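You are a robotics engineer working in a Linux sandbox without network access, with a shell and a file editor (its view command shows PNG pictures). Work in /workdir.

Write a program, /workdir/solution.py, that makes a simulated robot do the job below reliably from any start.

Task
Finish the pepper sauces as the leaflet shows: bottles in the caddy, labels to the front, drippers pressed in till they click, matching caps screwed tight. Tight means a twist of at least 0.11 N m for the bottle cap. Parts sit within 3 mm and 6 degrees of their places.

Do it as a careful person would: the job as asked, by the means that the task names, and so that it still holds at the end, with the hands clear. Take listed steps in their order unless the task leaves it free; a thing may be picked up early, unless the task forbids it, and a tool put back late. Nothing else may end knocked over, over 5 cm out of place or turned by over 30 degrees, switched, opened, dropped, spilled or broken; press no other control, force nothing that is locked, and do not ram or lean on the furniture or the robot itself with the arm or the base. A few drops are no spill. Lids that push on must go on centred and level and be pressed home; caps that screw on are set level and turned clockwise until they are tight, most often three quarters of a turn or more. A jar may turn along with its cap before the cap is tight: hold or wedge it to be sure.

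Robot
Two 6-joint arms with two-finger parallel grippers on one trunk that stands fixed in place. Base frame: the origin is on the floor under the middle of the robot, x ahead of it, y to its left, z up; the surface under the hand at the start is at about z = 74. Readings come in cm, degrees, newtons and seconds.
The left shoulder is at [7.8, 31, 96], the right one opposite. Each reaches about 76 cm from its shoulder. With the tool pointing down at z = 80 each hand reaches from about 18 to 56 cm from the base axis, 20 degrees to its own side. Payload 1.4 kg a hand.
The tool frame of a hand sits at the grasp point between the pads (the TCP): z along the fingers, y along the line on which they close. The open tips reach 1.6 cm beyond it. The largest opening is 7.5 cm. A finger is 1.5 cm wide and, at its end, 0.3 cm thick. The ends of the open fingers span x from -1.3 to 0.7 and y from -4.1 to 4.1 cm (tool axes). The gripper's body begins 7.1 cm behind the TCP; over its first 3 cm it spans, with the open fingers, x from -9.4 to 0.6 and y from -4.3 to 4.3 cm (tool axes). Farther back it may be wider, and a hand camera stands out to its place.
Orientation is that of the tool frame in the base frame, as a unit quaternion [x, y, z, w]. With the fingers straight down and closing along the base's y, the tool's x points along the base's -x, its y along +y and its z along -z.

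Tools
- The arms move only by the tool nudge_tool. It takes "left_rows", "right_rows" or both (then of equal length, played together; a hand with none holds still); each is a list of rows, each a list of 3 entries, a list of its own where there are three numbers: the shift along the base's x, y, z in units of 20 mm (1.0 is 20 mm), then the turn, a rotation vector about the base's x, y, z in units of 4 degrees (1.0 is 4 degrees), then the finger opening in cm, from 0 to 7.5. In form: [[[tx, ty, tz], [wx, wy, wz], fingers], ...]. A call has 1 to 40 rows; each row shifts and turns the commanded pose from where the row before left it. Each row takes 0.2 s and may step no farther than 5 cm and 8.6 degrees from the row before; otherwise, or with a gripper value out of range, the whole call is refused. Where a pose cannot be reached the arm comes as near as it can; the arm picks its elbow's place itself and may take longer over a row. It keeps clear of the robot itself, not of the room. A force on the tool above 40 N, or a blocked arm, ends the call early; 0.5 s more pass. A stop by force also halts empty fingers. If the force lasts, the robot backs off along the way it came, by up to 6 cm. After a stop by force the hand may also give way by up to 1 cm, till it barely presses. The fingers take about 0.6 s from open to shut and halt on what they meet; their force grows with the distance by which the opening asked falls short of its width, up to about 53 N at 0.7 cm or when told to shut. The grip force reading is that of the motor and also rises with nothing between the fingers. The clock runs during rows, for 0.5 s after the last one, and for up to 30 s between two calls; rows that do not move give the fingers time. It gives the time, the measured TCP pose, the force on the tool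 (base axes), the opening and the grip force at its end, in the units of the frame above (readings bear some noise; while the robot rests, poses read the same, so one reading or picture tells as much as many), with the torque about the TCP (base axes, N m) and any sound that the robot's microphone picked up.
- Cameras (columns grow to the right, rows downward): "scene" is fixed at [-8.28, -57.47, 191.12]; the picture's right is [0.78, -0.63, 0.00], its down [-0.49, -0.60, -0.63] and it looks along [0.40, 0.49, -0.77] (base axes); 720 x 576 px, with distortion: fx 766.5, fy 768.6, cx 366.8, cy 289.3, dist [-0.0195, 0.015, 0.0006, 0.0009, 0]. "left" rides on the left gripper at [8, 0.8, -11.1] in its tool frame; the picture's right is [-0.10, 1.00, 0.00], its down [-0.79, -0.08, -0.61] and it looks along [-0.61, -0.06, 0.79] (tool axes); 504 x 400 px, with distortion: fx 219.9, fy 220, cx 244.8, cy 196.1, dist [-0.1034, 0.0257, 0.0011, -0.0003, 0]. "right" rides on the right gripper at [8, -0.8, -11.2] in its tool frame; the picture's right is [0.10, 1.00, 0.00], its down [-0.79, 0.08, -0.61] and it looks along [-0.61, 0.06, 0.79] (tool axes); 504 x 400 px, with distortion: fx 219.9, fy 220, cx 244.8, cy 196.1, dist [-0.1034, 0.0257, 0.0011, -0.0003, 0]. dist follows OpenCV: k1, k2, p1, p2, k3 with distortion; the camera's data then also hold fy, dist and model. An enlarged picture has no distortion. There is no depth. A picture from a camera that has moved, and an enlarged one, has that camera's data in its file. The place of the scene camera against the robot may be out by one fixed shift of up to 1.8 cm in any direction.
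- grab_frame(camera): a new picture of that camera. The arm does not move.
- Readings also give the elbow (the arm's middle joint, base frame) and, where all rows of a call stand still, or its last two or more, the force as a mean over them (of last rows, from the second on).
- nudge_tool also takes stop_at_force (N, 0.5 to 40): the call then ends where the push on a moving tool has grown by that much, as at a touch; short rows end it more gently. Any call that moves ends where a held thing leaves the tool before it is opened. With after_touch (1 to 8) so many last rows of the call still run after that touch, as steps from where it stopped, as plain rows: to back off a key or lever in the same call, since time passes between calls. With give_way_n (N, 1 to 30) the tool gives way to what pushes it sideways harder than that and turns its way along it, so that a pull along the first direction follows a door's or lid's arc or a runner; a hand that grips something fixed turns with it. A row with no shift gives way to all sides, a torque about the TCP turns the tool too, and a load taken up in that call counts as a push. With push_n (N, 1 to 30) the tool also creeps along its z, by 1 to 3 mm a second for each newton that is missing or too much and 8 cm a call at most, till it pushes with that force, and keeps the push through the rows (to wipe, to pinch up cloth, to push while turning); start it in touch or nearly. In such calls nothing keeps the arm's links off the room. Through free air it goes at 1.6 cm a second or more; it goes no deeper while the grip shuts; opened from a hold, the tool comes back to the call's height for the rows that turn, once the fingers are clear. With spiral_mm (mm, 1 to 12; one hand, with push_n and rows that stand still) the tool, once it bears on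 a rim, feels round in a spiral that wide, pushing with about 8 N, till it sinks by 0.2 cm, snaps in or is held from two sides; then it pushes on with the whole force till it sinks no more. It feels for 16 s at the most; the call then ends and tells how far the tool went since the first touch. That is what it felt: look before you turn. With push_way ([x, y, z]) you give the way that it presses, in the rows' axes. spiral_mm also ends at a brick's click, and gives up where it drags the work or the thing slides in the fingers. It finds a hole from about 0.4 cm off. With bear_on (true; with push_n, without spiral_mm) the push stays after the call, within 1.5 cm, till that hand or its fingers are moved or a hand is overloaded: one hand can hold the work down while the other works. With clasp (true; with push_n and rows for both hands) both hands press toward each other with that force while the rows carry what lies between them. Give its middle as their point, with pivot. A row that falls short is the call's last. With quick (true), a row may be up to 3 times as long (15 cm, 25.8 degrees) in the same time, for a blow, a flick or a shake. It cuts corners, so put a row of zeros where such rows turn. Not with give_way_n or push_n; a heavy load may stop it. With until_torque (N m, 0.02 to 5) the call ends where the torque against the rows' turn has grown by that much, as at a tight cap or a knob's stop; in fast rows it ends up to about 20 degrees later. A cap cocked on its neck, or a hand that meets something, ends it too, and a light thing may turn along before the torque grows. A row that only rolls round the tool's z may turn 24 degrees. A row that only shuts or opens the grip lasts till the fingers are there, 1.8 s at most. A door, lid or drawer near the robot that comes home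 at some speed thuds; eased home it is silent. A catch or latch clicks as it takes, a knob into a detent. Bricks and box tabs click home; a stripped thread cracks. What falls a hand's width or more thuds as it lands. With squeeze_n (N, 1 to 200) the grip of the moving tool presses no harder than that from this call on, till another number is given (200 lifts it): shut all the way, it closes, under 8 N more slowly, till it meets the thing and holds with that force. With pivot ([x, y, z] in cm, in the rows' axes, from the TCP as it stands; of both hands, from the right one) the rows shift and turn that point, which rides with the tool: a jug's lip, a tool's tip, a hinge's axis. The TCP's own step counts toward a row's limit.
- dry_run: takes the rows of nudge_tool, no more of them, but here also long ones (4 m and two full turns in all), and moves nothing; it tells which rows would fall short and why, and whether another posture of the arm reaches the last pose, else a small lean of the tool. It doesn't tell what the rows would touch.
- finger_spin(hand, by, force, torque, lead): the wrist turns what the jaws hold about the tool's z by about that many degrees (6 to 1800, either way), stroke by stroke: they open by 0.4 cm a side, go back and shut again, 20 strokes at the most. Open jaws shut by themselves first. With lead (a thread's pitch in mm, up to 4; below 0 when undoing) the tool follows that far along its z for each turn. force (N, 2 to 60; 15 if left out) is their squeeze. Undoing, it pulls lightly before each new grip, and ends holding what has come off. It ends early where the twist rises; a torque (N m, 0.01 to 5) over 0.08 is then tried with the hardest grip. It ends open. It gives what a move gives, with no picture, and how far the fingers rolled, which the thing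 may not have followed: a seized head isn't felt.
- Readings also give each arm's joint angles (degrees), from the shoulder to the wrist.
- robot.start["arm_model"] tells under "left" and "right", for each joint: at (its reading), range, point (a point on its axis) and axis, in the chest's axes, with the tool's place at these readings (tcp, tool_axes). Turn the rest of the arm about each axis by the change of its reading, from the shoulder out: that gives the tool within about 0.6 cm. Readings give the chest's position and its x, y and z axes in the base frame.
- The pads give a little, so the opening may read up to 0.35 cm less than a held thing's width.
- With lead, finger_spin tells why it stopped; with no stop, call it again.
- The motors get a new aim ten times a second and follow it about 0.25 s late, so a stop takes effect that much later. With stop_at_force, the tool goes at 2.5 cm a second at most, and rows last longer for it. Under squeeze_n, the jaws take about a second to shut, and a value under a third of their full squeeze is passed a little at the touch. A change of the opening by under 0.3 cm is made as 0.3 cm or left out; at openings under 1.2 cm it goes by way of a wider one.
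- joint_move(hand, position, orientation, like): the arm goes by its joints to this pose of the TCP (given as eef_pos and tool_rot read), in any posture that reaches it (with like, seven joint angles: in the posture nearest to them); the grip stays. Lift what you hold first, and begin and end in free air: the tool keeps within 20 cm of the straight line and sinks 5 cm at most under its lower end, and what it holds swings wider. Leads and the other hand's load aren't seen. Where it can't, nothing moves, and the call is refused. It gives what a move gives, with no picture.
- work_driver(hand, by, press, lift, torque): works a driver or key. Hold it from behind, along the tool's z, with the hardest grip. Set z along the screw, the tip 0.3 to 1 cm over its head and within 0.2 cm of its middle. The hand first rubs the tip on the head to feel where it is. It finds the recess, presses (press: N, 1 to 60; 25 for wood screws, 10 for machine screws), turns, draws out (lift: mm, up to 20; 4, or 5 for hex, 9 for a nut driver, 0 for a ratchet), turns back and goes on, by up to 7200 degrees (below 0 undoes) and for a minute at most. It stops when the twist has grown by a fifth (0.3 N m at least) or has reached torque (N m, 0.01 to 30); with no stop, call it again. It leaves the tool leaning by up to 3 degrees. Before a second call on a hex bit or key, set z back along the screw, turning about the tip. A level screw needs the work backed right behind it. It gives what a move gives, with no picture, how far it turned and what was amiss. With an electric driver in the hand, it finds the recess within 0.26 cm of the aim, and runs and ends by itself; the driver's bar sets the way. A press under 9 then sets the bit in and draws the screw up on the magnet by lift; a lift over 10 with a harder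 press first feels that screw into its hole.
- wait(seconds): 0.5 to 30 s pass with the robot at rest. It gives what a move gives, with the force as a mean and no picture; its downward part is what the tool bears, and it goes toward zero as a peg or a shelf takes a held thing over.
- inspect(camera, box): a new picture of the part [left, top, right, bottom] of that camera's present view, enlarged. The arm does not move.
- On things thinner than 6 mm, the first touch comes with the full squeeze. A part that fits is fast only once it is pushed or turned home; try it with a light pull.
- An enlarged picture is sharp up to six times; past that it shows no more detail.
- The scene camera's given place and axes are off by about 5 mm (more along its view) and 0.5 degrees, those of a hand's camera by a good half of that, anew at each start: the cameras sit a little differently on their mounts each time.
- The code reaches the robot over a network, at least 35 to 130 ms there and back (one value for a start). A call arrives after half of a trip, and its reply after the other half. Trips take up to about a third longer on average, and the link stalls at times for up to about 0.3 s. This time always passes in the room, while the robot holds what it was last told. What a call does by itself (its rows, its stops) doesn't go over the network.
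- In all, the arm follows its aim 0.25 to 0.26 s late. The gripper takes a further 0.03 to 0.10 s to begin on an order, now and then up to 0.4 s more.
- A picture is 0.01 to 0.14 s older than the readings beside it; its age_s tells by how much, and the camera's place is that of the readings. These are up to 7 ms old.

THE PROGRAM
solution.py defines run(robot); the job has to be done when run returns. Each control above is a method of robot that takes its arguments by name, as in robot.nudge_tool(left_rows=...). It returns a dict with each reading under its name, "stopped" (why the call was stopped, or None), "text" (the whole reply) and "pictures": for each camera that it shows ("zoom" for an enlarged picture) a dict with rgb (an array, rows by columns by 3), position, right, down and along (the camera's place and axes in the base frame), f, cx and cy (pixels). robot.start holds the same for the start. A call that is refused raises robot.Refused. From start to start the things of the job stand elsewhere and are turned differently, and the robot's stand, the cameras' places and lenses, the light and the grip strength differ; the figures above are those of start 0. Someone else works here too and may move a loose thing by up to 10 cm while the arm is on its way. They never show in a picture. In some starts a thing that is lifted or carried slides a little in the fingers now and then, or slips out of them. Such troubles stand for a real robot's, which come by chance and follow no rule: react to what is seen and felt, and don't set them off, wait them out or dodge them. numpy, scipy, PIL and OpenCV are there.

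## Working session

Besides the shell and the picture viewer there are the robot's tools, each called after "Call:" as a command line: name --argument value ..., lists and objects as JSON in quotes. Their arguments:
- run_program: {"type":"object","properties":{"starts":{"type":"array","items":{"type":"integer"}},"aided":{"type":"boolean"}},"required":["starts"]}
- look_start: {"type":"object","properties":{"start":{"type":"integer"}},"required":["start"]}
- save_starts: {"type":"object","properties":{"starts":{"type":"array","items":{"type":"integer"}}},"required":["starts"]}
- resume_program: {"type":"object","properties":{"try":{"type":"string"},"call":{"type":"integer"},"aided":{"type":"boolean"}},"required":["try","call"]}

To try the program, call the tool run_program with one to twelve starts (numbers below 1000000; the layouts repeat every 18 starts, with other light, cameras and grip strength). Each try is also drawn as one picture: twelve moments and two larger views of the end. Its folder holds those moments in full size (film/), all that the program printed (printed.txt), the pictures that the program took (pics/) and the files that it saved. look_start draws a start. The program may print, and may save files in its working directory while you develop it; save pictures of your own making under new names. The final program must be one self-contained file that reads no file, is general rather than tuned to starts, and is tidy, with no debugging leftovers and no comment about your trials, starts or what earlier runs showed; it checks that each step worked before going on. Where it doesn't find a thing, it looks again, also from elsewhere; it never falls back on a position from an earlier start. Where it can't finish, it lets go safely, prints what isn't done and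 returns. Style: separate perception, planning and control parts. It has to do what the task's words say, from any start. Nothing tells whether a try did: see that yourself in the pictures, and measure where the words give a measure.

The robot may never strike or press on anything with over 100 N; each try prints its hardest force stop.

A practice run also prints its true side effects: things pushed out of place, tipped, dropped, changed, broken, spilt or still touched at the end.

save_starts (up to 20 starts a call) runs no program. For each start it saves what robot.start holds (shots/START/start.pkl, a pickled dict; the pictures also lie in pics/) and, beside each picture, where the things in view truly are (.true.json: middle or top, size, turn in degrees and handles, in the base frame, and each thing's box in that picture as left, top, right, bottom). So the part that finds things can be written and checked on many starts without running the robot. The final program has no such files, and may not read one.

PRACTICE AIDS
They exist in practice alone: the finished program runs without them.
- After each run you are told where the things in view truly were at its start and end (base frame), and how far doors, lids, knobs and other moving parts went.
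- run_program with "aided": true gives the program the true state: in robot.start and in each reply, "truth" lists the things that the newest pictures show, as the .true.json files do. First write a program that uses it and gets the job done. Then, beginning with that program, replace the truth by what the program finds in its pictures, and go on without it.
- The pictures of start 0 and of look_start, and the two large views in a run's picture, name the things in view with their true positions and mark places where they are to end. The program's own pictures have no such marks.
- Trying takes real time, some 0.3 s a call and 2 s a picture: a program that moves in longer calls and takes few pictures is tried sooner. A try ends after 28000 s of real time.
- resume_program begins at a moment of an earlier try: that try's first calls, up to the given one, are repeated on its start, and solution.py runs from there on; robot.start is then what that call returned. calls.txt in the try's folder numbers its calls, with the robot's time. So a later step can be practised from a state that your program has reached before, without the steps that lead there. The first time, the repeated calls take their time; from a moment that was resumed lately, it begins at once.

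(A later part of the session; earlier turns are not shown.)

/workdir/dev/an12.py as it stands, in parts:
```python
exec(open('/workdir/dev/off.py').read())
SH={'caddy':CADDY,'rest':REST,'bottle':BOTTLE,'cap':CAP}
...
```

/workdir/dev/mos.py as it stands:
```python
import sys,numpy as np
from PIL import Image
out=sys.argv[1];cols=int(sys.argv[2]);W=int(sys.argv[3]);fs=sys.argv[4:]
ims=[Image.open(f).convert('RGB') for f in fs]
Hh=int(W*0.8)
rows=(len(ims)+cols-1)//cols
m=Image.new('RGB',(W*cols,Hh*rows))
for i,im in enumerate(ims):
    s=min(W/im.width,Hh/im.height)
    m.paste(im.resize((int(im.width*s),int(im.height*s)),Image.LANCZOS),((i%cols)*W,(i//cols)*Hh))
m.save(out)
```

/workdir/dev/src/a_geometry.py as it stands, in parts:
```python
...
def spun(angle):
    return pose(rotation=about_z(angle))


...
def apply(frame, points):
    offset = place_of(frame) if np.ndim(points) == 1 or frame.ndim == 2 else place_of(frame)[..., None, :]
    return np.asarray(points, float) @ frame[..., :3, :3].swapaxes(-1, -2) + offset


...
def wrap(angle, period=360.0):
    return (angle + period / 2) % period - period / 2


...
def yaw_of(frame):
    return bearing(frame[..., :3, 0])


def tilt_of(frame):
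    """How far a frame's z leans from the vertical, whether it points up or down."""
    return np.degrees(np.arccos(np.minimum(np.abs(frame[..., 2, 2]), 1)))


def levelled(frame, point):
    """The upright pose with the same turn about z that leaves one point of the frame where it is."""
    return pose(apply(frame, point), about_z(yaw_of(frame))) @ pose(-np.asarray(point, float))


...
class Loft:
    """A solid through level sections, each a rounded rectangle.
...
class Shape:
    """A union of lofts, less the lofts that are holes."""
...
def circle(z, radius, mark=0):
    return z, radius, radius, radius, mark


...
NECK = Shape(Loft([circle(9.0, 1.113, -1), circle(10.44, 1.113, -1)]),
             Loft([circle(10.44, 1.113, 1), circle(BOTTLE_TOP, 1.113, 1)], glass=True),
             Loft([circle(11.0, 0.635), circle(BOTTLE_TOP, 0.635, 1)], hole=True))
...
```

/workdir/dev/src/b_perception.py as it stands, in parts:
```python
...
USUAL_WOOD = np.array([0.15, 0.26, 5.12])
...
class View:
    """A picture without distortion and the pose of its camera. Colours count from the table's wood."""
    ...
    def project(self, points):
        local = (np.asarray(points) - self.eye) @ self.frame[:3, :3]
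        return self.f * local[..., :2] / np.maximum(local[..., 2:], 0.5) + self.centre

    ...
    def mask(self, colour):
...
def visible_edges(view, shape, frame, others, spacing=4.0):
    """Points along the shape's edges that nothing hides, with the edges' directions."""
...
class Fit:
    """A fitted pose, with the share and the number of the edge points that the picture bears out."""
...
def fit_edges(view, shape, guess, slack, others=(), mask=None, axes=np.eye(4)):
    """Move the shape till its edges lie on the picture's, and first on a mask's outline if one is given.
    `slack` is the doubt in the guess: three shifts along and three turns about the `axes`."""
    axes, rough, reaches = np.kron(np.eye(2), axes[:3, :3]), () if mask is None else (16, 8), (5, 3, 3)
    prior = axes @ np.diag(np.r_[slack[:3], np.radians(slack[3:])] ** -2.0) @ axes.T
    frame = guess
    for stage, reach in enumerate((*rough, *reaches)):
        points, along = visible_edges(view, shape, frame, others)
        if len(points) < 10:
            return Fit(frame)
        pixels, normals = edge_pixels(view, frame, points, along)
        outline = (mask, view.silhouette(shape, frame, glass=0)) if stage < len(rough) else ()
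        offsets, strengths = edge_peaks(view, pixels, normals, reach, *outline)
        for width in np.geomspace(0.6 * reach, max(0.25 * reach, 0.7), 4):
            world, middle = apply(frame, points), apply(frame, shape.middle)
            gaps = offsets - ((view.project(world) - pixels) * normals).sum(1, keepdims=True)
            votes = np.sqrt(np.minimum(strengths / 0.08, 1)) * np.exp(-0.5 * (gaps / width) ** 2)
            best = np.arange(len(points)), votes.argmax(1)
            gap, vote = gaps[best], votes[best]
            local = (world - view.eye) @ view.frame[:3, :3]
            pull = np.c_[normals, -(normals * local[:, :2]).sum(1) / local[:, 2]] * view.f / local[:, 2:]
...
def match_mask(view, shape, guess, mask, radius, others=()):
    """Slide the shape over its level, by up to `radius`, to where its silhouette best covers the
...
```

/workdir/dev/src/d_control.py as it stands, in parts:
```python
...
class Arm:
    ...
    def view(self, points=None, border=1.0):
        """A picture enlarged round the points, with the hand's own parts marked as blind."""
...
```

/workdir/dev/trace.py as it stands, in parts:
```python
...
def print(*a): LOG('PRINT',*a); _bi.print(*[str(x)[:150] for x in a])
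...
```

```bash
cd /workdir/runs/023_start16; cut -c1-200 log.txt | head -230
```

```text
[0 0s] survey
[1 4s]     travel l [ 27.  30. 102.] h0 t6 miss [0.   0.12 0.02]
[2 7s]     travel r [ 27. -30. 102.] h0 t6 miss [ 0.13  0.12 -0.18]
[3 7s]     calibrate left False [0. 0. 0.]
[4 7s]     calibrate right True [-0.21 -0.23  0.21]
[5 8s]     travel l [ 27.  30. 102.] h0 t6 miss [-0.03  0.04  0.  ]
[6 8s]     calibrate left False [0. 0. 0.]
[8 8s]   v1 examine l caddy r8.0 sc 0.97 sh 0.86 n 306 at [34.18 -0.65 74.1 ] moved [-0.16 -0.39  0.1 ] yaw 98.3 tilt 1.4 err [0. 0. 0. 0.]
[9 8s]   v2 examine l caddy r0.6 sc 0.97 sh 0.96 n 585 at [34.14 -0.52 74.24] moved [-0.04  0.13  0.14] yaw 98.4 tilt 1.9 err [0. 0. 0. 0.]
[9 8s]     read_faces [0. 0.]
[11 8s]   v3 examine l green bottle r5.0 sc 0.48 sh 0.51 n 31 at [69.67 29.58 73.91] moved [ 4.81 -1.35 -0.09] yaw 17.2 tilt 1.0 err [-0.82  1.45 -0.13 -0.45]
[12 8s]   v4 examine l green bottle r0.6 sc 0.57 sh 0.35 n 34 at [70.14 30.26 73.75] moved [ 0.47  0.68 -0.16] yaw 19.2 tilt 1.0 err [-0.82  1.45 -0.13 -0.45]
[13 8s]   v5 examine l green bottle r5.0 sc 0.35 sh 0.24 n 45 at [ 46.56 -18.85  73.72] moved [-1.92  3.17 -0.28] yaw 30.4 tilt 1.1 err [-0.82  1.45 -0.13 -0.45]
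[14 8s]   v6 examine l green bottle r0.6 sc 0.32 sh 0.16 n 48 at [ 47.75 -19.41  73.15] moved [ 1.19 -0.56 -0.57] yaw 28.4 tilt 1.1 err [-0.82  1.45 -0.13 -0.45]
[16 8s]   v7 examine l yellow bottle r5.0 sc 0.96 sh 0.69 n 110 at [44.05 33.61 73.1 ] moved [ 1.4   0.29 -0.9 ] yaw 21.7 tilt 3.2 err [-0.82  1.45 -0.13 -0.45]
[17 8s]   v8 examine l yellow bottle r0.6 sc 0.96 sh 0.63 n 168 at [44.1  33.61 72.99] moved [ 0.05  0.01 -0.11] yaw 22.3 tilt 3.4 err [-0.82  1.45 -0.13 -0.45]
[18 8s]   v9 examine l yellow bottle r5.0 sc 0.34 sh 0.24 n 44 at [45.52 -9.37 73.5 ] moved [-2.31  1.46 -0.5 ] yaw 35.8 tilt 1.0 err [-0.82  1.45 -0.13 -0.45]
[19 8s]   v10 examine l yellow bottle r0.6 sc 0.39 sh 0.16 n 46 at [46.27 -9.85 73.38] moved [ 0.74 -0.48 -0.12] yaw 36.5 tilt 2.6 err [-0.82  1.45 -0.13 -0.45]
[20 8s]   v11 examine l yellow bottle r5.0 sc 0.00 sh 0.00 n 0 at [63.73 27.62 74.  ] moved [0. 0. 0.] yaw 0.0 tilt 0.0 err [-0.82  1.45 -0.13 -0.45]
[22 8s]   v12 examine l red bottle r5.0 sc 0.93 sh 0.87 n 157 at [23.54 14.43 73.58] moved [ 0.03 -0.66 -0.42] yaw 83.1 tilt 0.3 err [-0.82  1.45 -0.13 -0.45]
[23 8s]   v13 examine l red bottle r0.6 sc 0.93 sh 0.78 n 271 at [23.66 14.43 73.54] moved [ 0.12 -0.   -0.03] yaw 85.2 tilt 0.8 err [-0.82  1.45 -0.13 -0.45]
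[23 8s]     read_faces [ 0. -1.  0.  0.]
[25 8s]   v14 examine l dripper rest r8.0 sc 0.41 sh 0.62 n 79 at [64.05 26.87 73.92] moved [ 0.04  0.13 -0.08] yaw 61.0 tilt 0.5 err [-0.98  2.03 -0.14 -0.24]
[26 8s]   v15 examine l dripper rest r0.6 sc 0.53 sh 0.31 n 71 at [63.84 26.93 73.76] moved [-0.21  0.06 -0.16] yaw 64.7 tilt 0.8 err [-0.98  2.03 -0.14 -0.24]
[27 8s]   v16 examine l dripper rest r8.0 sc 0.51 sh 0.61 n 31 at [67.23 10.65 74.21] moved [ 0.54 -5.18  0.21] yaw 97.2 tilt 2.6 err [-0.98  2.03 -0.14 -0.24]
[28 8s]   v17 examine l dripper rest r0.6 sc 0.58 sh 0.52 n 52 at [66.51 11.66 74.58] moved [-0.72  1.01  0.37] yaw 92.8 tilt 1.1 err [-0.98  2.03 -0.14 -0.24]
[29 8s]   v18 examine l dripper rest r8.0 sc 0.92 sh 0.75 n 18 at [35.14  3.68 73.88] moved [ 1.08  5.56 -0.12] yaw 104.0 tilt 0.3 err [-0.98  2.03 -0.14 -0.24]
[30 8s]   v19 examine l dripper rest r0.6 sc 0.95 sh 0.27 n 10 at [35.59  3.53 73.86] moved [ 0.45 -0.15 -0.02] yaw 100.4 tilt 0.3 err [-0.98  2.03 -0.14 -0.24]
[32 8s]   v20 examine l green cap r5.0 sc 1.00 sh 0.96 n 133 at [ 51.76 -28.7   74.12] moved [-0.55  0.53  0.12] yaw 0.0 tilt 0.5 err [-0.98  2.03 -0.14 -0.24]
[33 8s]   v21 examine l green cap r0.6 sc 1.00 sh 0.97 n 152 at [ 51.75 -28.67  74.13] moved [-0.01  0.03  0.01] yaw 0.0 tilt 0.5 err [-0.98  2.03 -0.14 -0.24]
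[35 8s]   v22 examine l yellow cap r5.0 sc 0.98 sh 0.93 n 125 at [ 51.08 -16.13  73.91] moved [-0.49  0.26 -0.09] yaw 0.0 tilt 0.6 err [-0.93  1.99 -0.14 -0.26]
[36 8s]   v23 examine l yellow cap r0.6 sc 0.98 sh 0.95 n 147 at [ 51.07 -16.13  73.91] moved [-0.01  0.   -0.  ] yaw 0.0 tilt 0.6 err [-0.93  1.99 -0.14 -0.26]
[38 8s]   v24 examine l red cap r5.0 sc 0.58 sh 0.16 n 20 at [68.05 22.93 73.98] moved [ 2.03 -0.68 -0.02] yaw -0.0 tilt 0.5 err [-1.    1.9  -0.14 -0.28]
[39 8s]   v25 examine l red cap r0.6 sc 0.65 sh 0.18 n 23 at [67.58 23.39 74.27] moved [-0.47  0.46  0.3 ] yaw -0.0 tilt 0.8 err [-1.    1.9  -0.14 -0.28]
[40 8s]   v26 examine l red cap r5.0 sc 0.00 sh 0.14 n 5 at [24.36  9.58 73.62] moved [ 0.32 -3.28 -0.38] yaw -0.0 tilt 0.0 err [-1.    1.9  -0.14 -0.28]
[41 17s]     travel l [ 30.  14. 102.] h0 t18 miss [-0.02 -0.1   0.32]
[42 17s]     calibrate left True [-0.41 -0.05  0.82]
[44 17s]   v27 examine l green bottle r5.0 sc 0.94 sh 0.99 n 148 at [45.78 15.53 73.03] moved [ 1.94 -0.11 -0.97] yaw 44.5 tilt 1.1 err [-1.    1.9  -0.14 -0.28]
[45 17s]   v28 examine l green bottle r0.6 sc 0.93 sh 0.94 n 238 at [45.72 15.53 73.13] moved [-0.07  0.01  0.1 ] yaw 44.3 tilt 0.9 err [-1.    1.9  -0.14 -0.28]
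[45 17s]     read_faces [ 0.  0. -1. -1.]
[47 17s]   v29 examine l yellow bottle r5.0 sc 0.96 sh 0.89 n 141 at [44.47 32.57 73.64] moved [ 1.34  0.63 -0.36] yaw 20.9 tilt 0.7 err [-0.51  1.71  0.73  0.13]
[48 17s]   v30 examine l yellow bottle r0.6 sc 0.96 sh 0.90 n 241 at [44.29 32.49 73.94] moved [-0.18 -0.08  0.3 ] yaw 20.1 tilt 0.7 err [-0.51  1.71  0.73  0.13]
[48 17s]     read_faces [ 0.  0.  0. -1.]
[50 17s]   v31 examine l dripper rest r8.0 sc 0.48 sh 0.61 n 72 at [68.44 12.33 74.33] moved [ 0.34 -0.71  0.33] yaw 93.0 tilt 1.9 err [-0.61  1.9   0.91  0.17]
[51 17s]   v32 examine l dripper rest r0.6 sc 0.54 sh 0.54 n 103 at [70.12 12.55 73.2 ] moved [ 1.69  0.22 -1.13] yaw 94.3 tilt 3.0 err [-0.61  1.9   0.91  0.17]
[52 17s]   v33 examine l dripper rest r8.0 sc 0.97 sh 1.00 n 34 at [ 28.94 -25.97  74.07] moved [ 0.46 -5.99  0.07] yaw 105.8 tilt 0.2 err [-0.61  1.9   0.91  0.17]
[53 17s]   v34 examine l dripper rest r0.6 sc 0.99 sh 1.00 n 51 at [ 29.   -26.02  74.03] moved [ 0.06 -0.04 -0.04] yaw 105.9 tilt 0.4 err [-0.61  1.9   0.91  0.17]
[55 17s]   v35 examine l red cap r5.0 sc 0.62 sh 0.42 n 54 at [66.   24.67 73.74] moved [-1.19  0.06 -0.26] yaw -0.0 tilt 2.8 err [-0.61  1.91  0.91  0.17]
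[56 17s]   v36 examine l red cap r0.6 sc 0.62 sh 0.47 n 65 at [66.07 24.74 73.69] moved [ 0.07  0.07 -0.04] yaw -0.1 tilt 5.0 err [-0.61  1.91  0.91  0.17]
[57 17s]   v37 examine l red cap r5.0 sc 0.70 sh 0.47 n 17 at [25.1  12.4  74.01] moved [-0.7  -1.02  0.01] yaw -0.0 tilt 0.0 err [-0.61  1.91  0.91  0.17]
[58 17s]   v38 examine l red cap r0.6 sc 0.79 sh 0.27 n 17 at [24.98 12.28 74.03] moved [-0.11 -0.12  0.02] yaw -0.0 tilt 0.1 err [-0.61  1.91  0.91  0.17]
[59 17s]   v39 examine l red cap r5.0 sc 0.46 sh 0.30 n 39 at [65.16  8.06 73.61] moved [-1.67 -0.04 -0.39] yaw -0.0 tilt 0.5 err [-0.61  1.91  0.91  0.17]
[60 17s]   v40 examine l red cap r0.6 sc 0.50 sh 0.33 n 43 at [66.31  8.07 72.9 ] moved [ 1.15  0.01 -0.71] yaw -0.0 tilt 1.4 err [-0.61  1.91  0.91  0.17]
[61 17s]   v41 examine l red cap r5.0 sc 1.00 sh 0.99 n 75 at [ 38.84 -33.66  74.33] moved [-0.47 -0.69  0.33] yaw -0.0 tilt 0.1 err [-0.61  1.91  0.91  0.17]
[62 17s]   v42 examine l red cap r0.6 sc 1.00 sh 0.98 n 127 at [ 38.79 -33.56  74.4 ] moved [-0.05  0.1   0.07] yaw -0.0 tilt 0.0 err [-0.61  1.91  0.91  0.17]
[62 17s] visit green bottle
[63 23s]     travel l [42.3 16.9 94.1] h-20 t15 miss [ 0.07  0.1  -0.11]
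[64 23s]   v43 examine l green bottle r4.0 sc 1.00 sh 0.89 n 155 at [45.42 15.74 73.7 ] moved [-0.54  0.13  0.02] yaw 43.9 tilt 0.3 err [-0.52  2.    1.2   0.1 ]
[65 23s]   v44 examine l green bottle r0.6 sc 1.00 sh 0.85 n 225 at [45.4  15.73 73.76] moved [-0.03 -0.01  0.06] yaw 43.9 tilt 0.2 err [-0.52  2.    1.2   0.1 ]
[65 23s]     read_faces [ 0.  0. -2. -1.]
[65 23s] visit yellow bottle
[66 27s]     travel l [40.3 32.2 94.3] h4 t15 miss [-0.01 -0.16  0.13]
[67 27s]   v45 examine l yellow bottle r4.0 sc 0.95 sh 0.85 n 143 at [44.11 33.27 73.63] moved [-0.09  0.77 -0.33] yaw 18.3 tilt 0.9 err [-0.56  1.93  1.37  0.21]
[68 27s]   v46 examine l yellow bottle r0.6 sc 0.94 sh 0.70 n 187 at [44.29 33.24 73.93] moved [ 0.18 -0.03  0.31] yaw 15.9 tilt 1.6 err [-0.56  1.93  1.37  0.21]
[68 27s]     read_faces [ 0.  0.  0. -2.]
[68 27s] visit red bottle
[69 32s]     travel l [22.2 18.  94.2] h-72 t15 miss [-0.12  0.12 -0.29]
[70 32s]   v47 examine l red bottle r4.0 sc 0.94 sh 0.83 n 140 at [23.24 13.23 73.89] moved [-0.13 -1.09  0.05] yaw 83.2 tilt 0.5 err [-0.69  2.46  0.88  0.27]
[71 32s]   v48 examine l red bottle r0.6 sc 0.96 sh 0.52 n 134 at [23.46 12.96 73.1 ] moved [ 0.22 -0.27 -0.79] yaw 82.3 tilt 4.3 err [-0.69  2.46  0.88  0.27]
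[71 32s] PRINT Starting over: the red bottle is not where it was
[71 32s] RECOVER the red bottle is not where it was ['attempt:1712', 'survey:1404', 'visit:1382', 'look:1357']
[73 36s]     grip (7.5,) -> 7.50 at [22.3 18.  94.5] h-72 t16
[75 40s] find_again red bottle
[77 40s]   v49 examine l red bottle r5.0 sc 0.95 sh 0.93 n 139 at [23.31 13.56 73.82] moved [-0.17 -0.88 -0.18] yaw 81.5 tilt 0.8 err [-0.69  2.46  0.88  0.27]
[78 40s]   v50 examine l red bottle r0.6 sc 0.95 sh 0.84 n 226 at [23.36 13.59 73.92] moved [0.05 0.02 0.09] yaw 83.2 tilt 0.4 err [-0.69  2.46  0.88  0.27]
[78 40s]     read_faces [ 0. -1.  0.  0.]
[78 40s] survey
[79 44s]     travel l [ 27.  30. 102.] h0 t6 miss [-0.01  0.02  0.24]
[80 46s]     travel r [ 27. -30. 102.] h0 t6 miss [-0.03  0.01  0.25]
[80 46s] visit green bottle
[81 50s]     travel l [41.8 17.  94.3] h-20 t15 miss [ 0.25 -0.06  0.07]
[82 50s]   v51 examine l green bottle r4.0 sc 1.00 sh 0.81 n 141 at [45.22 15.45 73.88] moved [-0.21 -0.26  0.01] yaw 43.8 tilt 0.6 err [-0.77  2.27  1.26  0.28]
[83 50s]   v52 examine l green bottle r0.6 sc 1.00 sh 0.81 n 216 at [45.2  15.43 73.95] moved [-0.02 -0.01  0.07] yaw 43.9 tilt 0.5 err [-0.77  2.27  1.26  0.28]
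[83 50s]     read_faces [ 0.  0. -3. -1.]
[83 50s] visit yellow bottle
[84 53s]     travel l [40.1 32.8 94.3] h5 t15 miss [-0.11 -0.04 -0.08]
[85 53s]   v53 examine l yellow bottle r4.0 sc 0.91 sh 0.81 n 135 at [44.61 33.21 73.62] moved [ 0.61  0.08 -0.33] yaw 26.7 tilt 1.8 err [-0.73  2.11  1.22  0.29]
[86 53s]   v54 examine l yellow bottle r0.6 sc 0.92 sh 0.72 n 195 at [44.43 33.19 73.7 ] moved [-0.18 -0.03  0.08] yaw 19.9 tilt 1.3 err [-0.73  2.11  1.22  0.29]
[86 53s]     read_faces [ 0.  0.  0. -3.]
[86 53s] visit red bottle
[87 58s]     travel l [22.3 17.2 94.3] h-73 t15 miss [-0.1   0.01 -0.2 ]
[88 58s]   v55 examine l red bottle r4.0 sc 0.94 sh 0.86 n 149 at [23.2  13.15 73.99] moved [-0.24 -0.35  0.04] yaw 82.8 tilt 0.4 err [-0.88  2.47  1.28  0.41]
[89 58s]   v56 examine l red bottle r0.6 sc 0.95 sh 0.71 n 188 at [23.36 12.98 73.51] moved [ 0.16 -0.17 -0.48] yaw 82.3 tilt 2.0 err [-0.88  2.47  1.28  0.41]
[89 58s]     read_faces [ 0. -2.  0.  0.]
[89 58s] visit dripper rest
[90 63s]     travel l [ 27.  30. 102.] h0 t6 miss [ 0.05 -0.04  0.08]
[91 67s]     travel r [ 26.  -22.4  92.2] h-50 t15 miss [-0.   -0.03  0.42]
[92 67s]   v57 examine r dripper rest r4.0 sc 0.99 sh 0.95 n 148 at [ 28.45 -23.61  74.02] moved [-0.53  2.41 -0.01] yaw 101.4 tilt 2.0 err [0. 0. 0. 0.]
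[93 67s]   v58 examine r dripper rest r0.6 sc 0.99 sh 0.98 n 188 at [ 28.6  -23.83  73.79] moved [ 0.15 -0.23 -0.23] yaw 101.8 tilt 3.4 err [0. 0. 0. 0.]
[93 67s] visit green cap
[94 71s]     travel r [ 47.9 -28.8  90.3] h2 t15 miss [-0.09  0.07 -0.24]
[95 71s]   v59 examine r green cap r4.0 sc 1.00 sh 0.87 n 143 at [ 51.17 -29.31  73.89] moved [-0.61 -0.66 -0.18] yaw -0.0 tilt 0.7 err [-2.38  1.18 -0.67  0.13]
[96 71s]   v60 examine r green cap r0.6 sc 1.00 sh 0.87 n 268 at [ 51.08 -29.32  74.06] moved [-0.09 -0.01  0.18] yaw -0.0 tilt 0.7 err [-2.38  1.18 -0.67  0.13]
[96 71s] visit yellow cap
[97 74s]     travel r [ 47.4 -17.3  90.2] h17 t15 miss [ 0.06 -0.12 -0.19]
[98 74s]   v61 examine r yellow cap r4.0 sc 0.97 sh 0.87 n 142 at [ 50.37 -16.07  73.93] moved [-0.76  0.1  -0.06] yaw 0.0 tilt 0.2 err [-2.77  1.45 -0.93  0.09]
[99 74s]   v62 examine r yellow cap r0.6 sc 0.99 sh 0.84 n 257 at [ 50.29 -16.09  74.1 ] moved [-0.09 -0.02  0.17] yaw 0.0 tilt 0.2 err [-2.77  1.45 -0.93  0.09]
[99 74s] visit red cap
[100 78s]     travel r [ 34.7 -33.1  90.4] h-6 t15 miss [ 0.1  -0.02  0.13]
[101 78s]   v63 examine r red cap r4.0 sc 1.00 sh 0.95 n 153 at [ 38.43 -33.13  74.16] moved [-0.12  0.37  0.02] yaw -0.3 tilt 0.5 err [-2.82  1.57 -0.9   0.05]
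[102 78s]   v64 examine r red cap r0.6 sc 1.00 sh 0.96 n 294 at [ 38.4  -33.13  74.19] moved [-0.02  0.    0.02] yaw -0.3 tilt 0.3 err [-2.82  1.57 -0.9   0.05]
[102 78s] visit caddy
[103 82s]     travel r [ 27. -30. 102.] h0 t6 miss [-0.07  0.18 -0.07]
[104 86s]     travel l [30.4  2.6 93.4] h-48 t15 miss [ 0.09 -0.06  0.1 ]
[105 86s]   v65 examine l caddy r4.0 sc 0.95 sh 0.87 n 347 at [32.69 -2.84 74.85] moved [-0.82 -1.94  0.79] yaw 96.3 tilt 1.3 err [-1.58  2.08  1.91  0.56]
[106 86s]   v66 examine l caddy r0.6 sc 0.99 sh 0.92 n 494 at [32.56 -2.73 75.03] moved [-0.13  0.12  0.19] yaw 96.4 tilt 0.5 err [-1.58  2.08  1.91  0.56]
[106 86s]     read_faces [0. 0.]
[107 90s]     travel l [ 30.  10. 102.] h0 t10 miss [ 0.09  0.13 -0.14]
[108 90s] read_front caddy
[108 90s] visit caddy  
[109 94s]     travel l [28.2 -1.  93.9] h-21 t15 miss [-0.   -0.08  0.08]
[110 94s]   v67 examine l caddy r4.0 sc 1.00 sh 0.94 n 465 at [32.59 -2.66 74.38] moved [ 0.06 -0.02 -0.15] yaw 96.2 tilt 1.0 err [-1.5   2.34  2.17  0.09]
[111 94s]   v68 examine l caddy r0.6 sc 1.00 sh 0.97 n 617 at [32.6  -2.66 74.4 ] moved [0.01 0.   0.02] yaw 96.2 tilt 0.8 err [-1.5   2.34  2.17  0.09]
[111 94s]     read_faces [0. 1.]
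[111 94s]     survey edge 20.2
[111 94s] bring_caddy_near
[111 94s] set_bottle green
[111 94s] read_front green bottle
[111 94s] visit green bottle  
[112 100s]     travel l [44.  22.8 92.9] h-80 t30 miss [-0.17 -0.02 -0.11]
[113 100s]   v69 examine l green bottle r4.0 sc 0.94 sh 0.94 n 150 at [44.93 15.4  73.48] moved [-0.36 -0.03 -0.49] yaw 42.9 tilt 0.4 err [-1.32  2.34  2.2  -0.11]
[114 100s]   v70 examine l green bottle r0.6 sc 0.94 sh 0.94 n 219 at [44.94 15.43 73.53] moved [0.01 0.04 0.06] yaw 43.1 tilt 0.2 err [-1.32  2.34  2.2  -0.11]
[114 100s]     read_faces [ 0.  1. -4. -1.]
[114 100s]     grasp 3.4 left [44.9 15.4 80.5] h-137 t7
[114 100s] pick left green bottle 
[115 104s]     travel l [45.7 16.1 89.4] h-137 t7 miss [0.05 0.03 0.01]
[116 104s]   v71 examine l green bottle r3.0 sc 0.98 sh 0.96 n 195 at [44.43 15.29 73.75] moved [-0.46 -0.1   0.05] yaw 42.3 tilt 0.7 err [-1.48  2.43  2.19  0.04]
[117 104s]   v72 examine l green bottle r0.6 sc 0.98 sh 0.92 n 273 at [44.48 15.29 73.82] moved [ 0.05 -0.    0.07] yaw 41.9 tilt 0.8 err [-1.48  2.43  2.19  0.04]
[117 104s]     read_faces [ 0.  2. -4. -1.]
[119 107s]   v73 examine l green bottle r0.6 sc 1.00 sh 0.92 n 264 at [44.5  15.24 73.93] moved [-0.05 -0.18  0.03] yaw 42.4 tilt 0.6 err [-1.08  2.36  1.88  0.12]
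[119 107s]     read_faces [ 0.  3. -4. -1.]
[121 110s]   v74 examine l green bottle r0.6 sc 0.99 sh 0.85 n 235 at [44.53 15.24 74.02] moved [-0.   -0.07  0.06] yaw 42.6 tilt 0.4 err [-0.85  2.36  1.77  0.16]
[121 110s]     read_faces [ 0.  4. -4. -1.]
[124 116s]     grip (0, 30) -> 3.97 at [44.6 15.3 80.8] h-138 t7
[125 116s]   v75 close green bottle held True sh 0.96 n 204 moved [ 0.02 -0.03  0.  ] turn [0.2 0.1 0.3] tilt 0.2 local [ 0.74 -0.08  6.68]
[127 118s]   v76 close green bottle held True sh 0.94 n 199 moved [ 0.07 -0.11 -0.07] turn [-0.  -0.  -0.1] tilt 1.8 local [ 0.74 -0.08  6.7 ]
[128 126s]     travel l [31.8  4.9 86.9] h6 t7 miss [-0.1  -0.17  0.13]
[129 126s]   v77 examine l caddy r3.0 sc 0.99 sh 0.97 n 444 at [32.76 -2.25 74.23] moved [0.09 0.36 0.03] yaw 96.4 tilt 0.6 err [-0.71  2.35  1.73  0.15]
[130 126s]   v78 examine l caddy r0.6 sc 1.00 sh 0.97 n 534 at [32.76 -2.24 74.25] moved [0.   0.01 0.01] yaw 96.4 tilt 0.5 err [-0.71  2.35  1.73  0.15]
[130 126s]     read_faces [0. 2.]
[131 126s]   v79 close green bottle held True sh 0.93 n 197 moved [-0.03  0.01  0.05] turn [ 0.1 -0.2 -0.5] tilt 2.5 local [ 0.77 -0.07  6.65]
[139 140s]     settle missed [ 0.05 -0.    0.  ] [-2.7  -0.85 -1.9 ]
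[140 140s]   v80 examine l caddy r0.6 sc 1.00 sh 0.98 n 529 at [32.8  -2.26 74.1 ] moved [-0.   -0.02 -0.04] yaw 96.4 tilt 0.3 err [-0.62  2.28  1.68  0.04]
[140 140s]     read_faces [0. 3.]
[141 140s]   v81 close green bottle held True sh 0.92 n 194 moved [-0.   -0.01 -0.  ] turn [ 0.   0.  -0.2] tilt 2.8 local [ 0.77 -0.07  6.65]
[144 144s]   v82 examine l caddy r0.6 sc 1.00 sh 0.98 n 525 at [33.01 -2.18 74.08] moved [0.18 0.08 0.03] yaw 96.8 tilt 0.2 err [-0.57  2.21  1.65 -0.01]
[144 144s]     read_faces [0. 4.]
[145 144s]   v83 close green bottle held True sh 0.88 n 188 moved [-0.2   0.01 -0.03] turn [0.  1.3 0.5] tilt 1.4 local [ 0.97 -0.04  6.67]
[149 152s]   v84 close green bottle held True sh 0.94 n 162 moved [ 0.12 -0.03  0.  ] turn [-0.1 -1.1 -0.5] tilt 1.2 local [ 0.79 -0.06  6.64]
[151 155s]     grip (5.4,) -> 5.38 at [32.2  5.2 81.9] h6 t8
[153 158s]   v85 examine l caddy r0.6 sc 1.00 sh 0.93 n 531 at [32.97 -2.21 74.15] moved [-0.06 -0.02  0.1 ] yaw 96.6 tilt 0.2 err [-0.54  2.16  1.63 -0.05]
[153 158s]     read_faces [0. 5.]
[154 158s]   v86 close green bottle  True sh 0.95 n 266 moved [ 0.14 -0.03 -0.26] turn [ 0.   0.  -0.2] tilt 0.0 local [ 7.46 -0.14  0.74]
[154 158s] set_bottle yellow
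[154 158s] read_front yellow bottle
[154 158s] visit yellow bottle  
[155 164s]     travel l [40.7 34.8 94.2] h-25 t15 miss [-0.04  0.16 -0.38]
[156 164s]   v87 examine l yellow bottle r4.0 sc 0.92 sh 0.77 n 128 at [43.93 33.01 73.36] moved [-0.29 -0.09 -0.43] yaw 14.4 tilt 0.7 err [-0.56  2.14  1.62 -0.12]
[157 164s]   v88 examine l yellow bottle r0.6 sc 0.93 sh 0.78 n 202 at [43.97 32.98 73.44] moved [ 0.04 -0.03  0.09] yaw 14.3 tilt 0.8 err [-0.56  2.14  1.62 -0.12]
[157 164s]     read_faces [ 0.  0.  1. -4.]
[157 164s]     grasp 12.0 left [43.8 32.9 80.4] h14 t15
[157 164s] pick left yellow bottle 
[158 168s]     travel l [41.6 32.3 89.1] h14 t15 miss [ 0.23  0.19 -0.07]
[159 168s]   v89 examine l yellow bottle r3.0 sc 0.99 sh 0.96 n 188 at [43.89 32.99 73.56] moved [ 0.06  0.08 -0.05] yaw 18.7 tilt 1.1 err [-0.66  2.41  1.47  0.07]
[160 168s]   v90 examine l yellow bottle r0.6 sc 0.99 sh 0.92 n 248 at [43.87 33.01 73.59] moved [-0.02  0.02  0.03] yaw 19.4 tilt 1.2 err [-0.66  2.41  1.47  0.07]
[160 168s]     read_faces [ 0.  0.  1. -5.]
[162 171s]   v91 examine l yellow bottle r0.6 sc 1.00 sh 0.89 n 241 at [43.87 33.18 73.93] moved [-0.15  0.29  0.18] yaw 18.4 tilt 0.5 err [-0.89  2.08  1.31  0.22]
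[162 171s]     read_faces [ 0.  0.  1. -6.]
[164 173s]   v92 examine l yellow bottle r0.6 sc 1.00 sh 0.83 n 219 at [43.87 33.11 73.97] moved [-0.02 -0.01  0.01] yaw 18.7 tilt 0.3 err [-1.07  2.02  1.25  0.25]
[164 173s]     read_faces [ 0.  0.  1. -7.]
[166 178s]     grip (0, 30) -> 3.97 at [44.1 33.1 80.8] h19 t15
[167 178s]   v93 close yellow bottle held True sh 0.97 n 185 moved [ 0.03 -0.07  0.03] turn [ 0.2  0.4 -0.4] tilt 0.4 local [ 1.9  -0.03  6.47]
[169 180s]   v94 close yellow bottle held True sh 0.93 n 178 moved [-0.08  0.01 -0.01] turn [ 0.1 -0.1 -0. ] tilt 1.8 local [ 1.9  -0.03  6.46]
[169 180s] put_down left 
[170 187s]     travel l [43.2 18.  83.2] h80 t16 miss [-0.08  0.04 -0.13]
[171 187s]   v95 close yellow bottle held True sh 0.79 n 151 moved [-0.24 -0.39 -0.03] turn [-1.4  0.9 -0.2] tilt 1.4 local [2.2  0.08 6.38]
[176 196s]     grip (6.6,) -> 6.57 at [43.3 18.4 81. ] h81 t18
[177 199s] read_front yellow bottle
[177 199s]     grasp 0.0 left [43.2 18.1 81. ] h-100 t15
[177 199s] pick left yellow bottle 
[179 210s]     travel l [43.6 20.4 89.7] h-100 t15 miss [-0.02 -0.11 -0.16]
[180 210s]   v96 examine l yellow bottle r3.0 sc 0.91 sh 0.90 n 171 at [43.12 17.77 73.67] moved [-0.12 -0.36 -0.57] yaw 80.8 tilt 0.4 err [-1.16  1.95  1.23  0.26]
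[181 210s]   v97 examine l yellow bottle r0.6 sc 0.95 sh 0.60 n 165 at [43.14 17.9  73.89] moved [0.02 0.13 0.22] yaw 80.8 tilt 2.1 err [-1.16  1.95  1.23  0.26]
[181 210s]     read_faces [ 0. -1.  1. -7.]
[184 214s]   v98 examine l yellow bottle r0.6 sc 0.99 sh 0.92 n 249 at [43.08 17.42 74.05] moved [-0.   -0.16  0.1 ] yaw 80.6 tilt 1.1 err [-1.86  1.92  1.63  0.29]
[184 214s]     read_faces [ 0. -2.  1. -7.]
[187 218s]   v99 examine l yellow bottle r0.6 sc 0.99 sh 0.90 n 234 at [43.09 17.48 74.03] moved [ 0.02 -0.09  0.  ] yaw 80.7 tilt 0.4 err [-1.47  2.05  1.45  0.27]
[187 218s]     read_faces [ 0. -3.  1. -7.]
[189 222s]     grip (0, 30) -> 3.97 at [43.  17.5 80.8] h-99 t15
[190 222s]   v100 close yellow bottle held True sh 0.94 n 180 moved [-0.03 -0.03  0.02] turn [-0.4  0.2  0.3] tilt 0.4 local [ 1.77 -0.04  6.47]
[192 225s]   v101 close yellow bottle held True sh 0.94 n 178 moved [ 0.08 -0.03 -0.05] turn [ 0.2 -0.  -0.1] tilt 1.5 local [ 1.76 -0.03  6.48]
[193 233s]     travel l [33.  -2.3 86.8] h-84 t15 miss [ 0.12  0.05 -0.02]
[194 233s]   v102 examine l caddy r3.0 sc 1.00 sh 0.88 n 142 at [32.5  -2.71 74.56] moved [-0.47 -0.49  0.48] yaw 96.8 tilt 1.2 err [-1.35  2.13  1.41  0.26]
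[195 233s]   v103 examine l caddy r0.6 sc 1.00 sh 0.95 n 128 at [32.53 -2.61 74.55] moved [ 0.03  0.1  -0.  ] yaw 96.9 tilt 0.6 err [-1.35  2.13  1.41  0.26]
[195 233s]     read_faces [0. 5.]
[196 233s]   v104 close yellow bottle held True sh 0.84 n 157 moved [0.04 0.03 0.02] turn [-0.1 -0.2 -0.4] tilt 0.8 local [1.79 0.02 6.46]
[200 238s]   v105 examine l caddy r0.6 sc 1.00 sh 0.96 n 136 at [32.64 -2.69 74.42] moved [ 0.08 -0.1   0.02] yaw 97.0 tilt 0.5 err [-1.32  2.14  1.42  0.11]
[200 238s]     read_faces [0. 5.]
[201 238s]   v106 close yellow bottle held True sh 0.92 n 174 moved [-0.   -0.01 -0.01] turn [ 0.   0.1 -0.3] tilt 0.6 local [1.78 0.01 6.47]
[204 242s]   v107 examine l caddy r0.6 sc 1.00 sh 0.87 n 137 at [32.6  -2.71 74.28] moved [-0.06 -0.03 -0.01] yaw 96.7 tilt 0.3 err [-1.3   2.16  1.43 -0.03]
[204 242s]     read_faces [0. 5.]
[205 242s]   v108 close yellow bottle held True sh 0.92 n 175 moved [-0.04  0.03  0.06] turn [-0.4  0.2 -0.3] tilt 0.7 local [ 1.8  -0.03  6.41]
[209 251s]   v109 close yellow bottle held True sh 0.91 n 122 moved [ 0.08  0.03 -0.06] turn [ 0.3 -0.  -0. ] tilt 0.2 local [ 1.84 -0.02  6.42]
[211 254s]     grip (5.4,) -> 5.38 at [32.7 -2.9 81.8] h-82 t15
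[213 257s]   v110 examine l caddy r0.6 sc 1.00 sh 0.93 n 218 at [32.75 -2.57 74.32] moved [0.16 0.12 0.13] yaw 97.1 tilt 1.1 err [-1.29  2.18  1.44 -0.12]
[213 257s]     read_faces [0. 5.]
[214 257s]   v111 close yellow bottle  True sh 0.92 n 239 moved [ 0.07 -0.06 -0.16] turn [-0.4  0.2  0.1] tilt 0.4 local [-0.07 -0.06  0.84]
[214 257s] set_bottle red
[214 257s] read_front red bottle
[214 257s] visit red bottle  
[215 265s]     travel l [20.6  9.8 94.1] h45 t15 miss [-0.08 -0.06 -0.49]
[216 265s]   v112 examine l red bottle r4.0 sc 0.98 sh 0.80 n 129 at [23.21 13.89 73.45] moved [-0.1   1.31 -0.27] yaw 84.8 tilt 0.8 err [-1.06  2.41  1.48 -0.24]
[217 265s]   v113 examine l red bottle r0.6 sc 0.99 sh 0.78 n 199 at [23.62 14.14 73.47] moved [0.41 0.25 0.03] yaw 72.6 tilt 1.9 err [-1.06  2.41  1.48 -0.24]
[217 265s]     read_faces [ 0. -2.  0. -1.]
[217 265s] visit red bottle  
[218 269s]     travel l [19.5 14.7 94. ] h-13 t15 miss [-0.06  0.06 -0.19]
[219 269s]   v114 examine l red bottle r4.0 sc 0.87 sh 0.86 n 152 at [23.5  13.16 73.72] moved [ 0.2  -0.71  0.13] yaw 80.8 tilt 1.1 err [-1.88  2.38  1.58 -0.05]
[220 269s]   v115 examine l red bottle r0.6 sc 0.90 sh 0.85 n 234 at [23.58 13.17 73.91] moved [0.08 0.   0.19] yaw 81.2 tilt 1.6 err [-1.88  2.38  1.58 -0.05]
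[220 269s]     read_faces [ 0. -2.  1. -1.]
[220 269s]     grasp 0.0 right [23.4 13.4 80.7] h81 t15
```

```bash
cd /workdir/runs/023_start16; python3 ../../dev/mos.py /tmp/m.png 4 400 v0048.jpg v0050.jpg v0056.jpg v0053.jpg v0046.jpg v0113.jpg v0097.jpg v0103.jpg; grep -n "grasp\|PRINT" log.txt | tail -12 | cut -c1-150; sed -n 231,250p log.txt | grep examine | cut -c1-150
```

```text
237:[224 280s] PRINT Starting over: the red bottle stands elsewhere than planned for
248:[232 295s]     grasp 0.0 right [23.5 13.5 80.7] h81 t15
255:[236 304s] PRINT Starting over: the red bottle stands elsewhere than planned for
266:[244 320s]     grasp 0.0 right [23.7 13.4 80.8] h81 t15
273:[248 329s] PRINT Starting over: the red bottle stands elsewhere than planned for
284:[256 344s]     grasp 0.0 right [23.9 13.4 80.9] h81 t15
291:[260 353s] PRINT Starting over: the red bottle stands elsewhere than planned for
302:[268 369s]     grasp 0.0 right [23.9 13.5 81.1] h70 t15
309:[272 378s] PRINT Starting over: the red bottle stands elsewhere than planned for
320:[280 393s]     grasp 0.0 right [24.  13.3 80.8] h81 t15
327:[284 402s] PRINT Starting over: the red bottle stands elsewhere than planned for
332:[285 409s] PRINT Not done: set the red bottle in the caddy; press a dripper into the green bottle; press a dripper into the yellow bottle; press a
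[223 280s]   v116 examine r red bottle r3.0 sc 1.00 sh 0.81 n 148 at [22.04 15.87 74.2 ] moved [-1.34  2.43  0.28] yaw 77.8 tilt 1.1 err [-2.8   1.71 
[224 280s]   v117 examine r red bottle r0.6 sc 1.00 sh 0.78 n 209 at [21.98 15.87 74.2 ] moved [-0.06 -0.01 -0.  ] yaw 80.5 tilt 1.3 err [-2.8   1.71 
[231 295s]   v118 examine l red bottle r4.0 sc 0.96 sh 0.94 n 159 at [22.95 13.75 73.72] moved [ 0.78 -2.   -0.39] yaw 79.9 tilt 1.6 err [-1.81  3.07 
[232 295s]   v119 examine l red bottle r0.6 sc 0.98 sh 0.57 n 155 at [22.92 13.81 73.73] moved [-0.03  0.06  0.01] yaw 81.2 tilt 3.0 err [-1.81  3.07 
```

View /tmp/m.png

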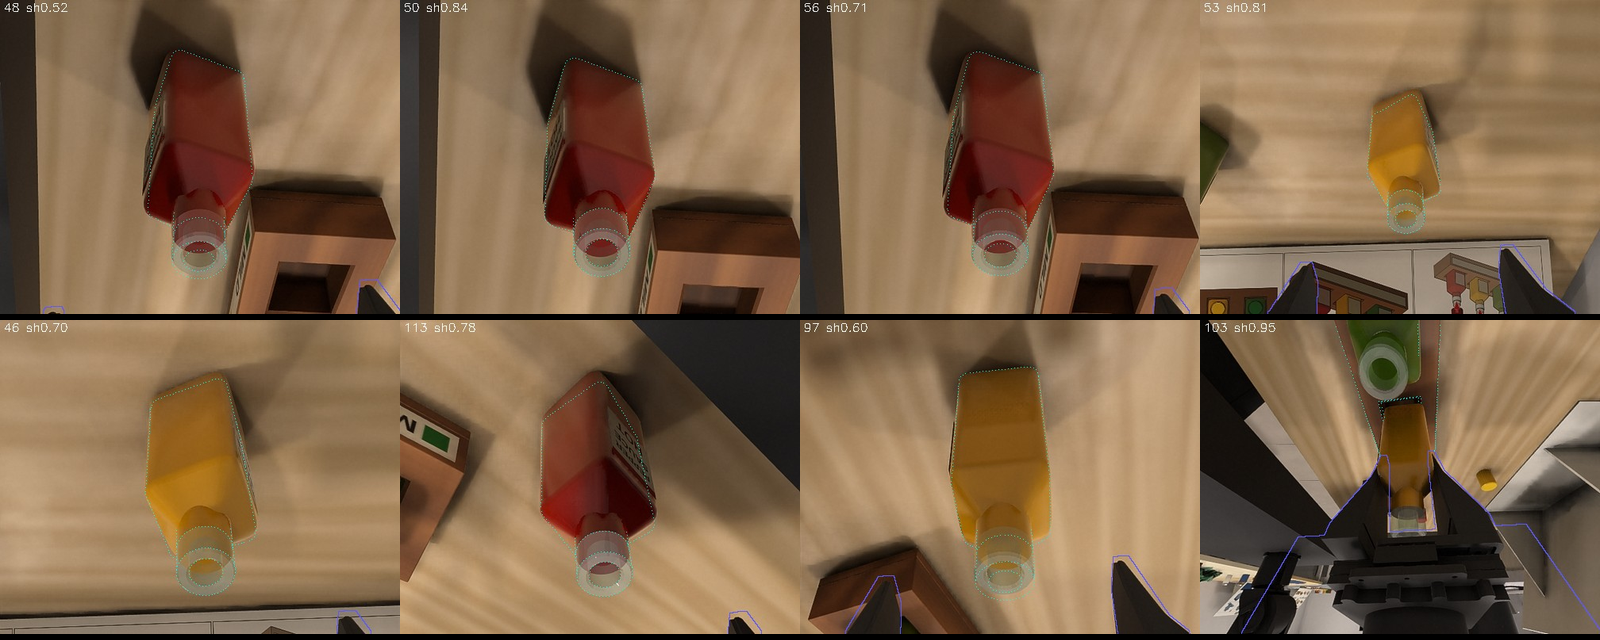

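```bash
cd /workdir/dev; cat > off.py <<'EOF'
import glob,pickle,sys,re
exec(''.join(open(f).read() for f in sorted(glob.glob('/workdir/dev/src/*.py'))))
from PIL import Image
np.set_printoptions(precision=2,suppress=True,linewidth=200)
def load(p):
    k=pickle.load(open(p,'rb'))
    if k['rgb'].ndim<3: k['rgb']=cv2.imdecode(k['rgb'],-1); k['blind']=cv2.imdecode(k['blind'],-1)
    v=View(dict(rgb=k['rgb'],f=k['f'],cx=k['centre'][0],cy=k['centre'][1]),k['frame'],k.get('wood',USUAL_WOOD)); v.blind=k['blind']
    if 'shape' in k:
        nm=lambda n:globals()[[x for x in n if x.isupper()][0]]
        k['shape']=nm(k['shape']); k['others']=[(nm(n),f) for n,f in k['others']]
    return v,k
def draw(view,shape,frame,others=()):
    im=view.rgb.copy()
    for p in view.project(apply(frame,visible_edges(view,shape,frame,others)[0])): cv2.circle(im,(int(round(p[0])),int(round(p[1]))),0,(0,255,255),-1)
    return im
EOF
python3 - <<'EOF'
p='/workdir/dev/src/b_perception.py'; s=open(p).read()
s=s.replace('''        points, along = visible_edges(view, shape, frame, others)
        if len(points) < 10:
            return Fit(frame)
''','''        points, along = visible_edges(view, shape, frame, others)
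        if shape is BOTTLE and stage < len(rough):      # a label would break the colour's outline
            points, along = (part[np.abs(points[:, 2] - 5.6) > 2.3] for part in (points, along))
        if len(points) < 10:
            return Fit(frame)
''')
open(p,'w').write(s)
EOF
cat > an13.py <<'EOF'
exec(open('/workdir/dev/off.py').read())
d='/workdir/runs/023_start16'; Y={'green':44,'yellow':19,'red':82}
items=[(int(m[1]),m[2]) for m in re.finditer(r'v(\d+) examine l (\w+) bottle r0.6 sc 0.[89]|v(\d+) examine l (\w+) bottle r0.6 sc 1',open(d+'/log.txt').read().replace('sc 1.00','sc 0.99')) if m[1]]
B0=BOTTLE
B1=Shape(Loft([(0, 1.97, 1.97, 0.5, 0), (7.8, 1.97, 1.97, 0.5, 1), (9.48, 0.79, 0.79, 0.17, -1)]), *NECK.lofts)
R={}
for n,col in items:
    v,k=load(d+'/k%04d.pkl'%n); m=v.mask(col); out=[]
    if 96<=n<=99: continue
    for name,B in (('plain',B0),('crease',B1)):
        BOTTLE=B
        for mode in ('mask','both'):
            fits=[]
            for yaw in (-20,0,20):
                g,sc=match_mask(v,B,levelled(k['guess'],B.middle)@spun(yaw),m,.6,k['others'])
                fits.append(fit_edges(v,B,g,np.array([1,1,1,2.5,2.5,6]),k['others'],m))
            f=max(fits,key=lambda f:f.share)
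            if mode=='both':
                f2=fit_edges(v,B,f.frame,np.array([1,1,1,2.5,2.5,6]),k['others']); f=f2
            R.setdefault((name,mode),[]).append((wrap(yaw_of(f.frame)-Y[col],90),tilt_of(f.frame),f.share))
for k,x in R.items():
    x=np.array(x); print(k,len(x),'yaw',np.percentile(x[:,0],[0,10,50,90,100]),'tilt',np.percentile(x[:,1],[50,90,100]),'share',np.percentile(x[:,2],[0,10,50]))
EOF
python3 an13.py
```

```text
('plain', 'mask') 26 yaw [-21.32 -17.85  -0.25  11.25  18.61] tilt [0.92 2.08 3.61] share [0.38 0.44 0.76]
('plain', 'both') 26 yaw [-21.17 -16.71  -0.24  11.11  18.99] tilt [0.96 2.26 5.08] share [0.43 0.45 0.79]
('crease', 'mask') 26 yaw [-20.6  -19.81   0.14  14.41  21.73] tilt [0.92 2.08 3.18] share [0.36 0.39 0.72]
('crease', 'both') 26 yaw [-19.73 -18.95  -0.08  14.64  19.54] tilt [0.87 2.41 4.75] share [0.38 0.42 0.72]
```

```bash
cd /workdir/dev; cat > an14.py <<'EOF'
exec(open('/workdir/dev/off.py').read())
d='/workdir/runs/023_start16'; Y={'green':44,'yellow':19,'red':82}
items=[(int(m[1]),m[2]) for m in re.finditer(r'v(\d+) examine l (\w+) bottle r0.6 sc 0.[89]',open(d+'/log.txt').read().replace('sc 1.00','sc 0.99')) if m[1]]
T=[]
for n,col in items:
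    v,k=load(d+'/k%04d.pkl'%n); m=v.mask(col); out=[]; B=BOTTLE
    for yaw in (-20,0,20):
        g,sc=match_mask(v,B,k['guess']@spun(yaw),m,.6,k['others'])
        f=fit_edges(v,B,g,np.array([1,1,1,2.5,2.5,6]),k['others'],m); out+=[wrap(yaw_of(f.frame)-Y[col],90),f.share]
        if yaw==0 and f.share<.6: T.append(cv2.resize(draw(v,B,f.frame),(400,320)))
    print(n,col,np.array(out))
if T: Image.fromarray(np.hstack(T[:4])).save('/tmp/m.png')
EOF
python3 an14.py | head -14
```

```text
8 yellow [-13.34   0.43  -4.85   0.41  19.63   0.42]
13 red [-20.52   0.33   0.54   0.36  17.21   0.41]
28 green [0.29 0.93 0.58 0.93 0.85 0.93]
30 yellow [ 1.34  0.87  1.39  0.89 23.5   0.58]
44 green [-13.64   0.64  -0.02   0.83  11.66   0.53]
46 yellow [-17.39   0.37  -0.55   0.51  13.45   0.46]
48 red [-13.98   0.52   0.27   0.44  21.61   0.44]
50 red [-16.43   0.38   0.2    0.38  16.35   0.46]
52 green [-15.84   0.52  -0.51   0.78   9.58   0.43]
54 yellow [-12.22   0.36  -0.71   0.35  26.34   0.3 ]
56 red [-14.99   0.48  -1.06   0.42  18.51   0.51]
70 green [-1.31  0.91 -0.88  0.94 -0.42  0.91]
72 green [-22.82   0.66  -2.18   0.9    4.69   0.76]
73 green [-23.82   0.66  -1.61   0.92   7.44   0.79]
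```

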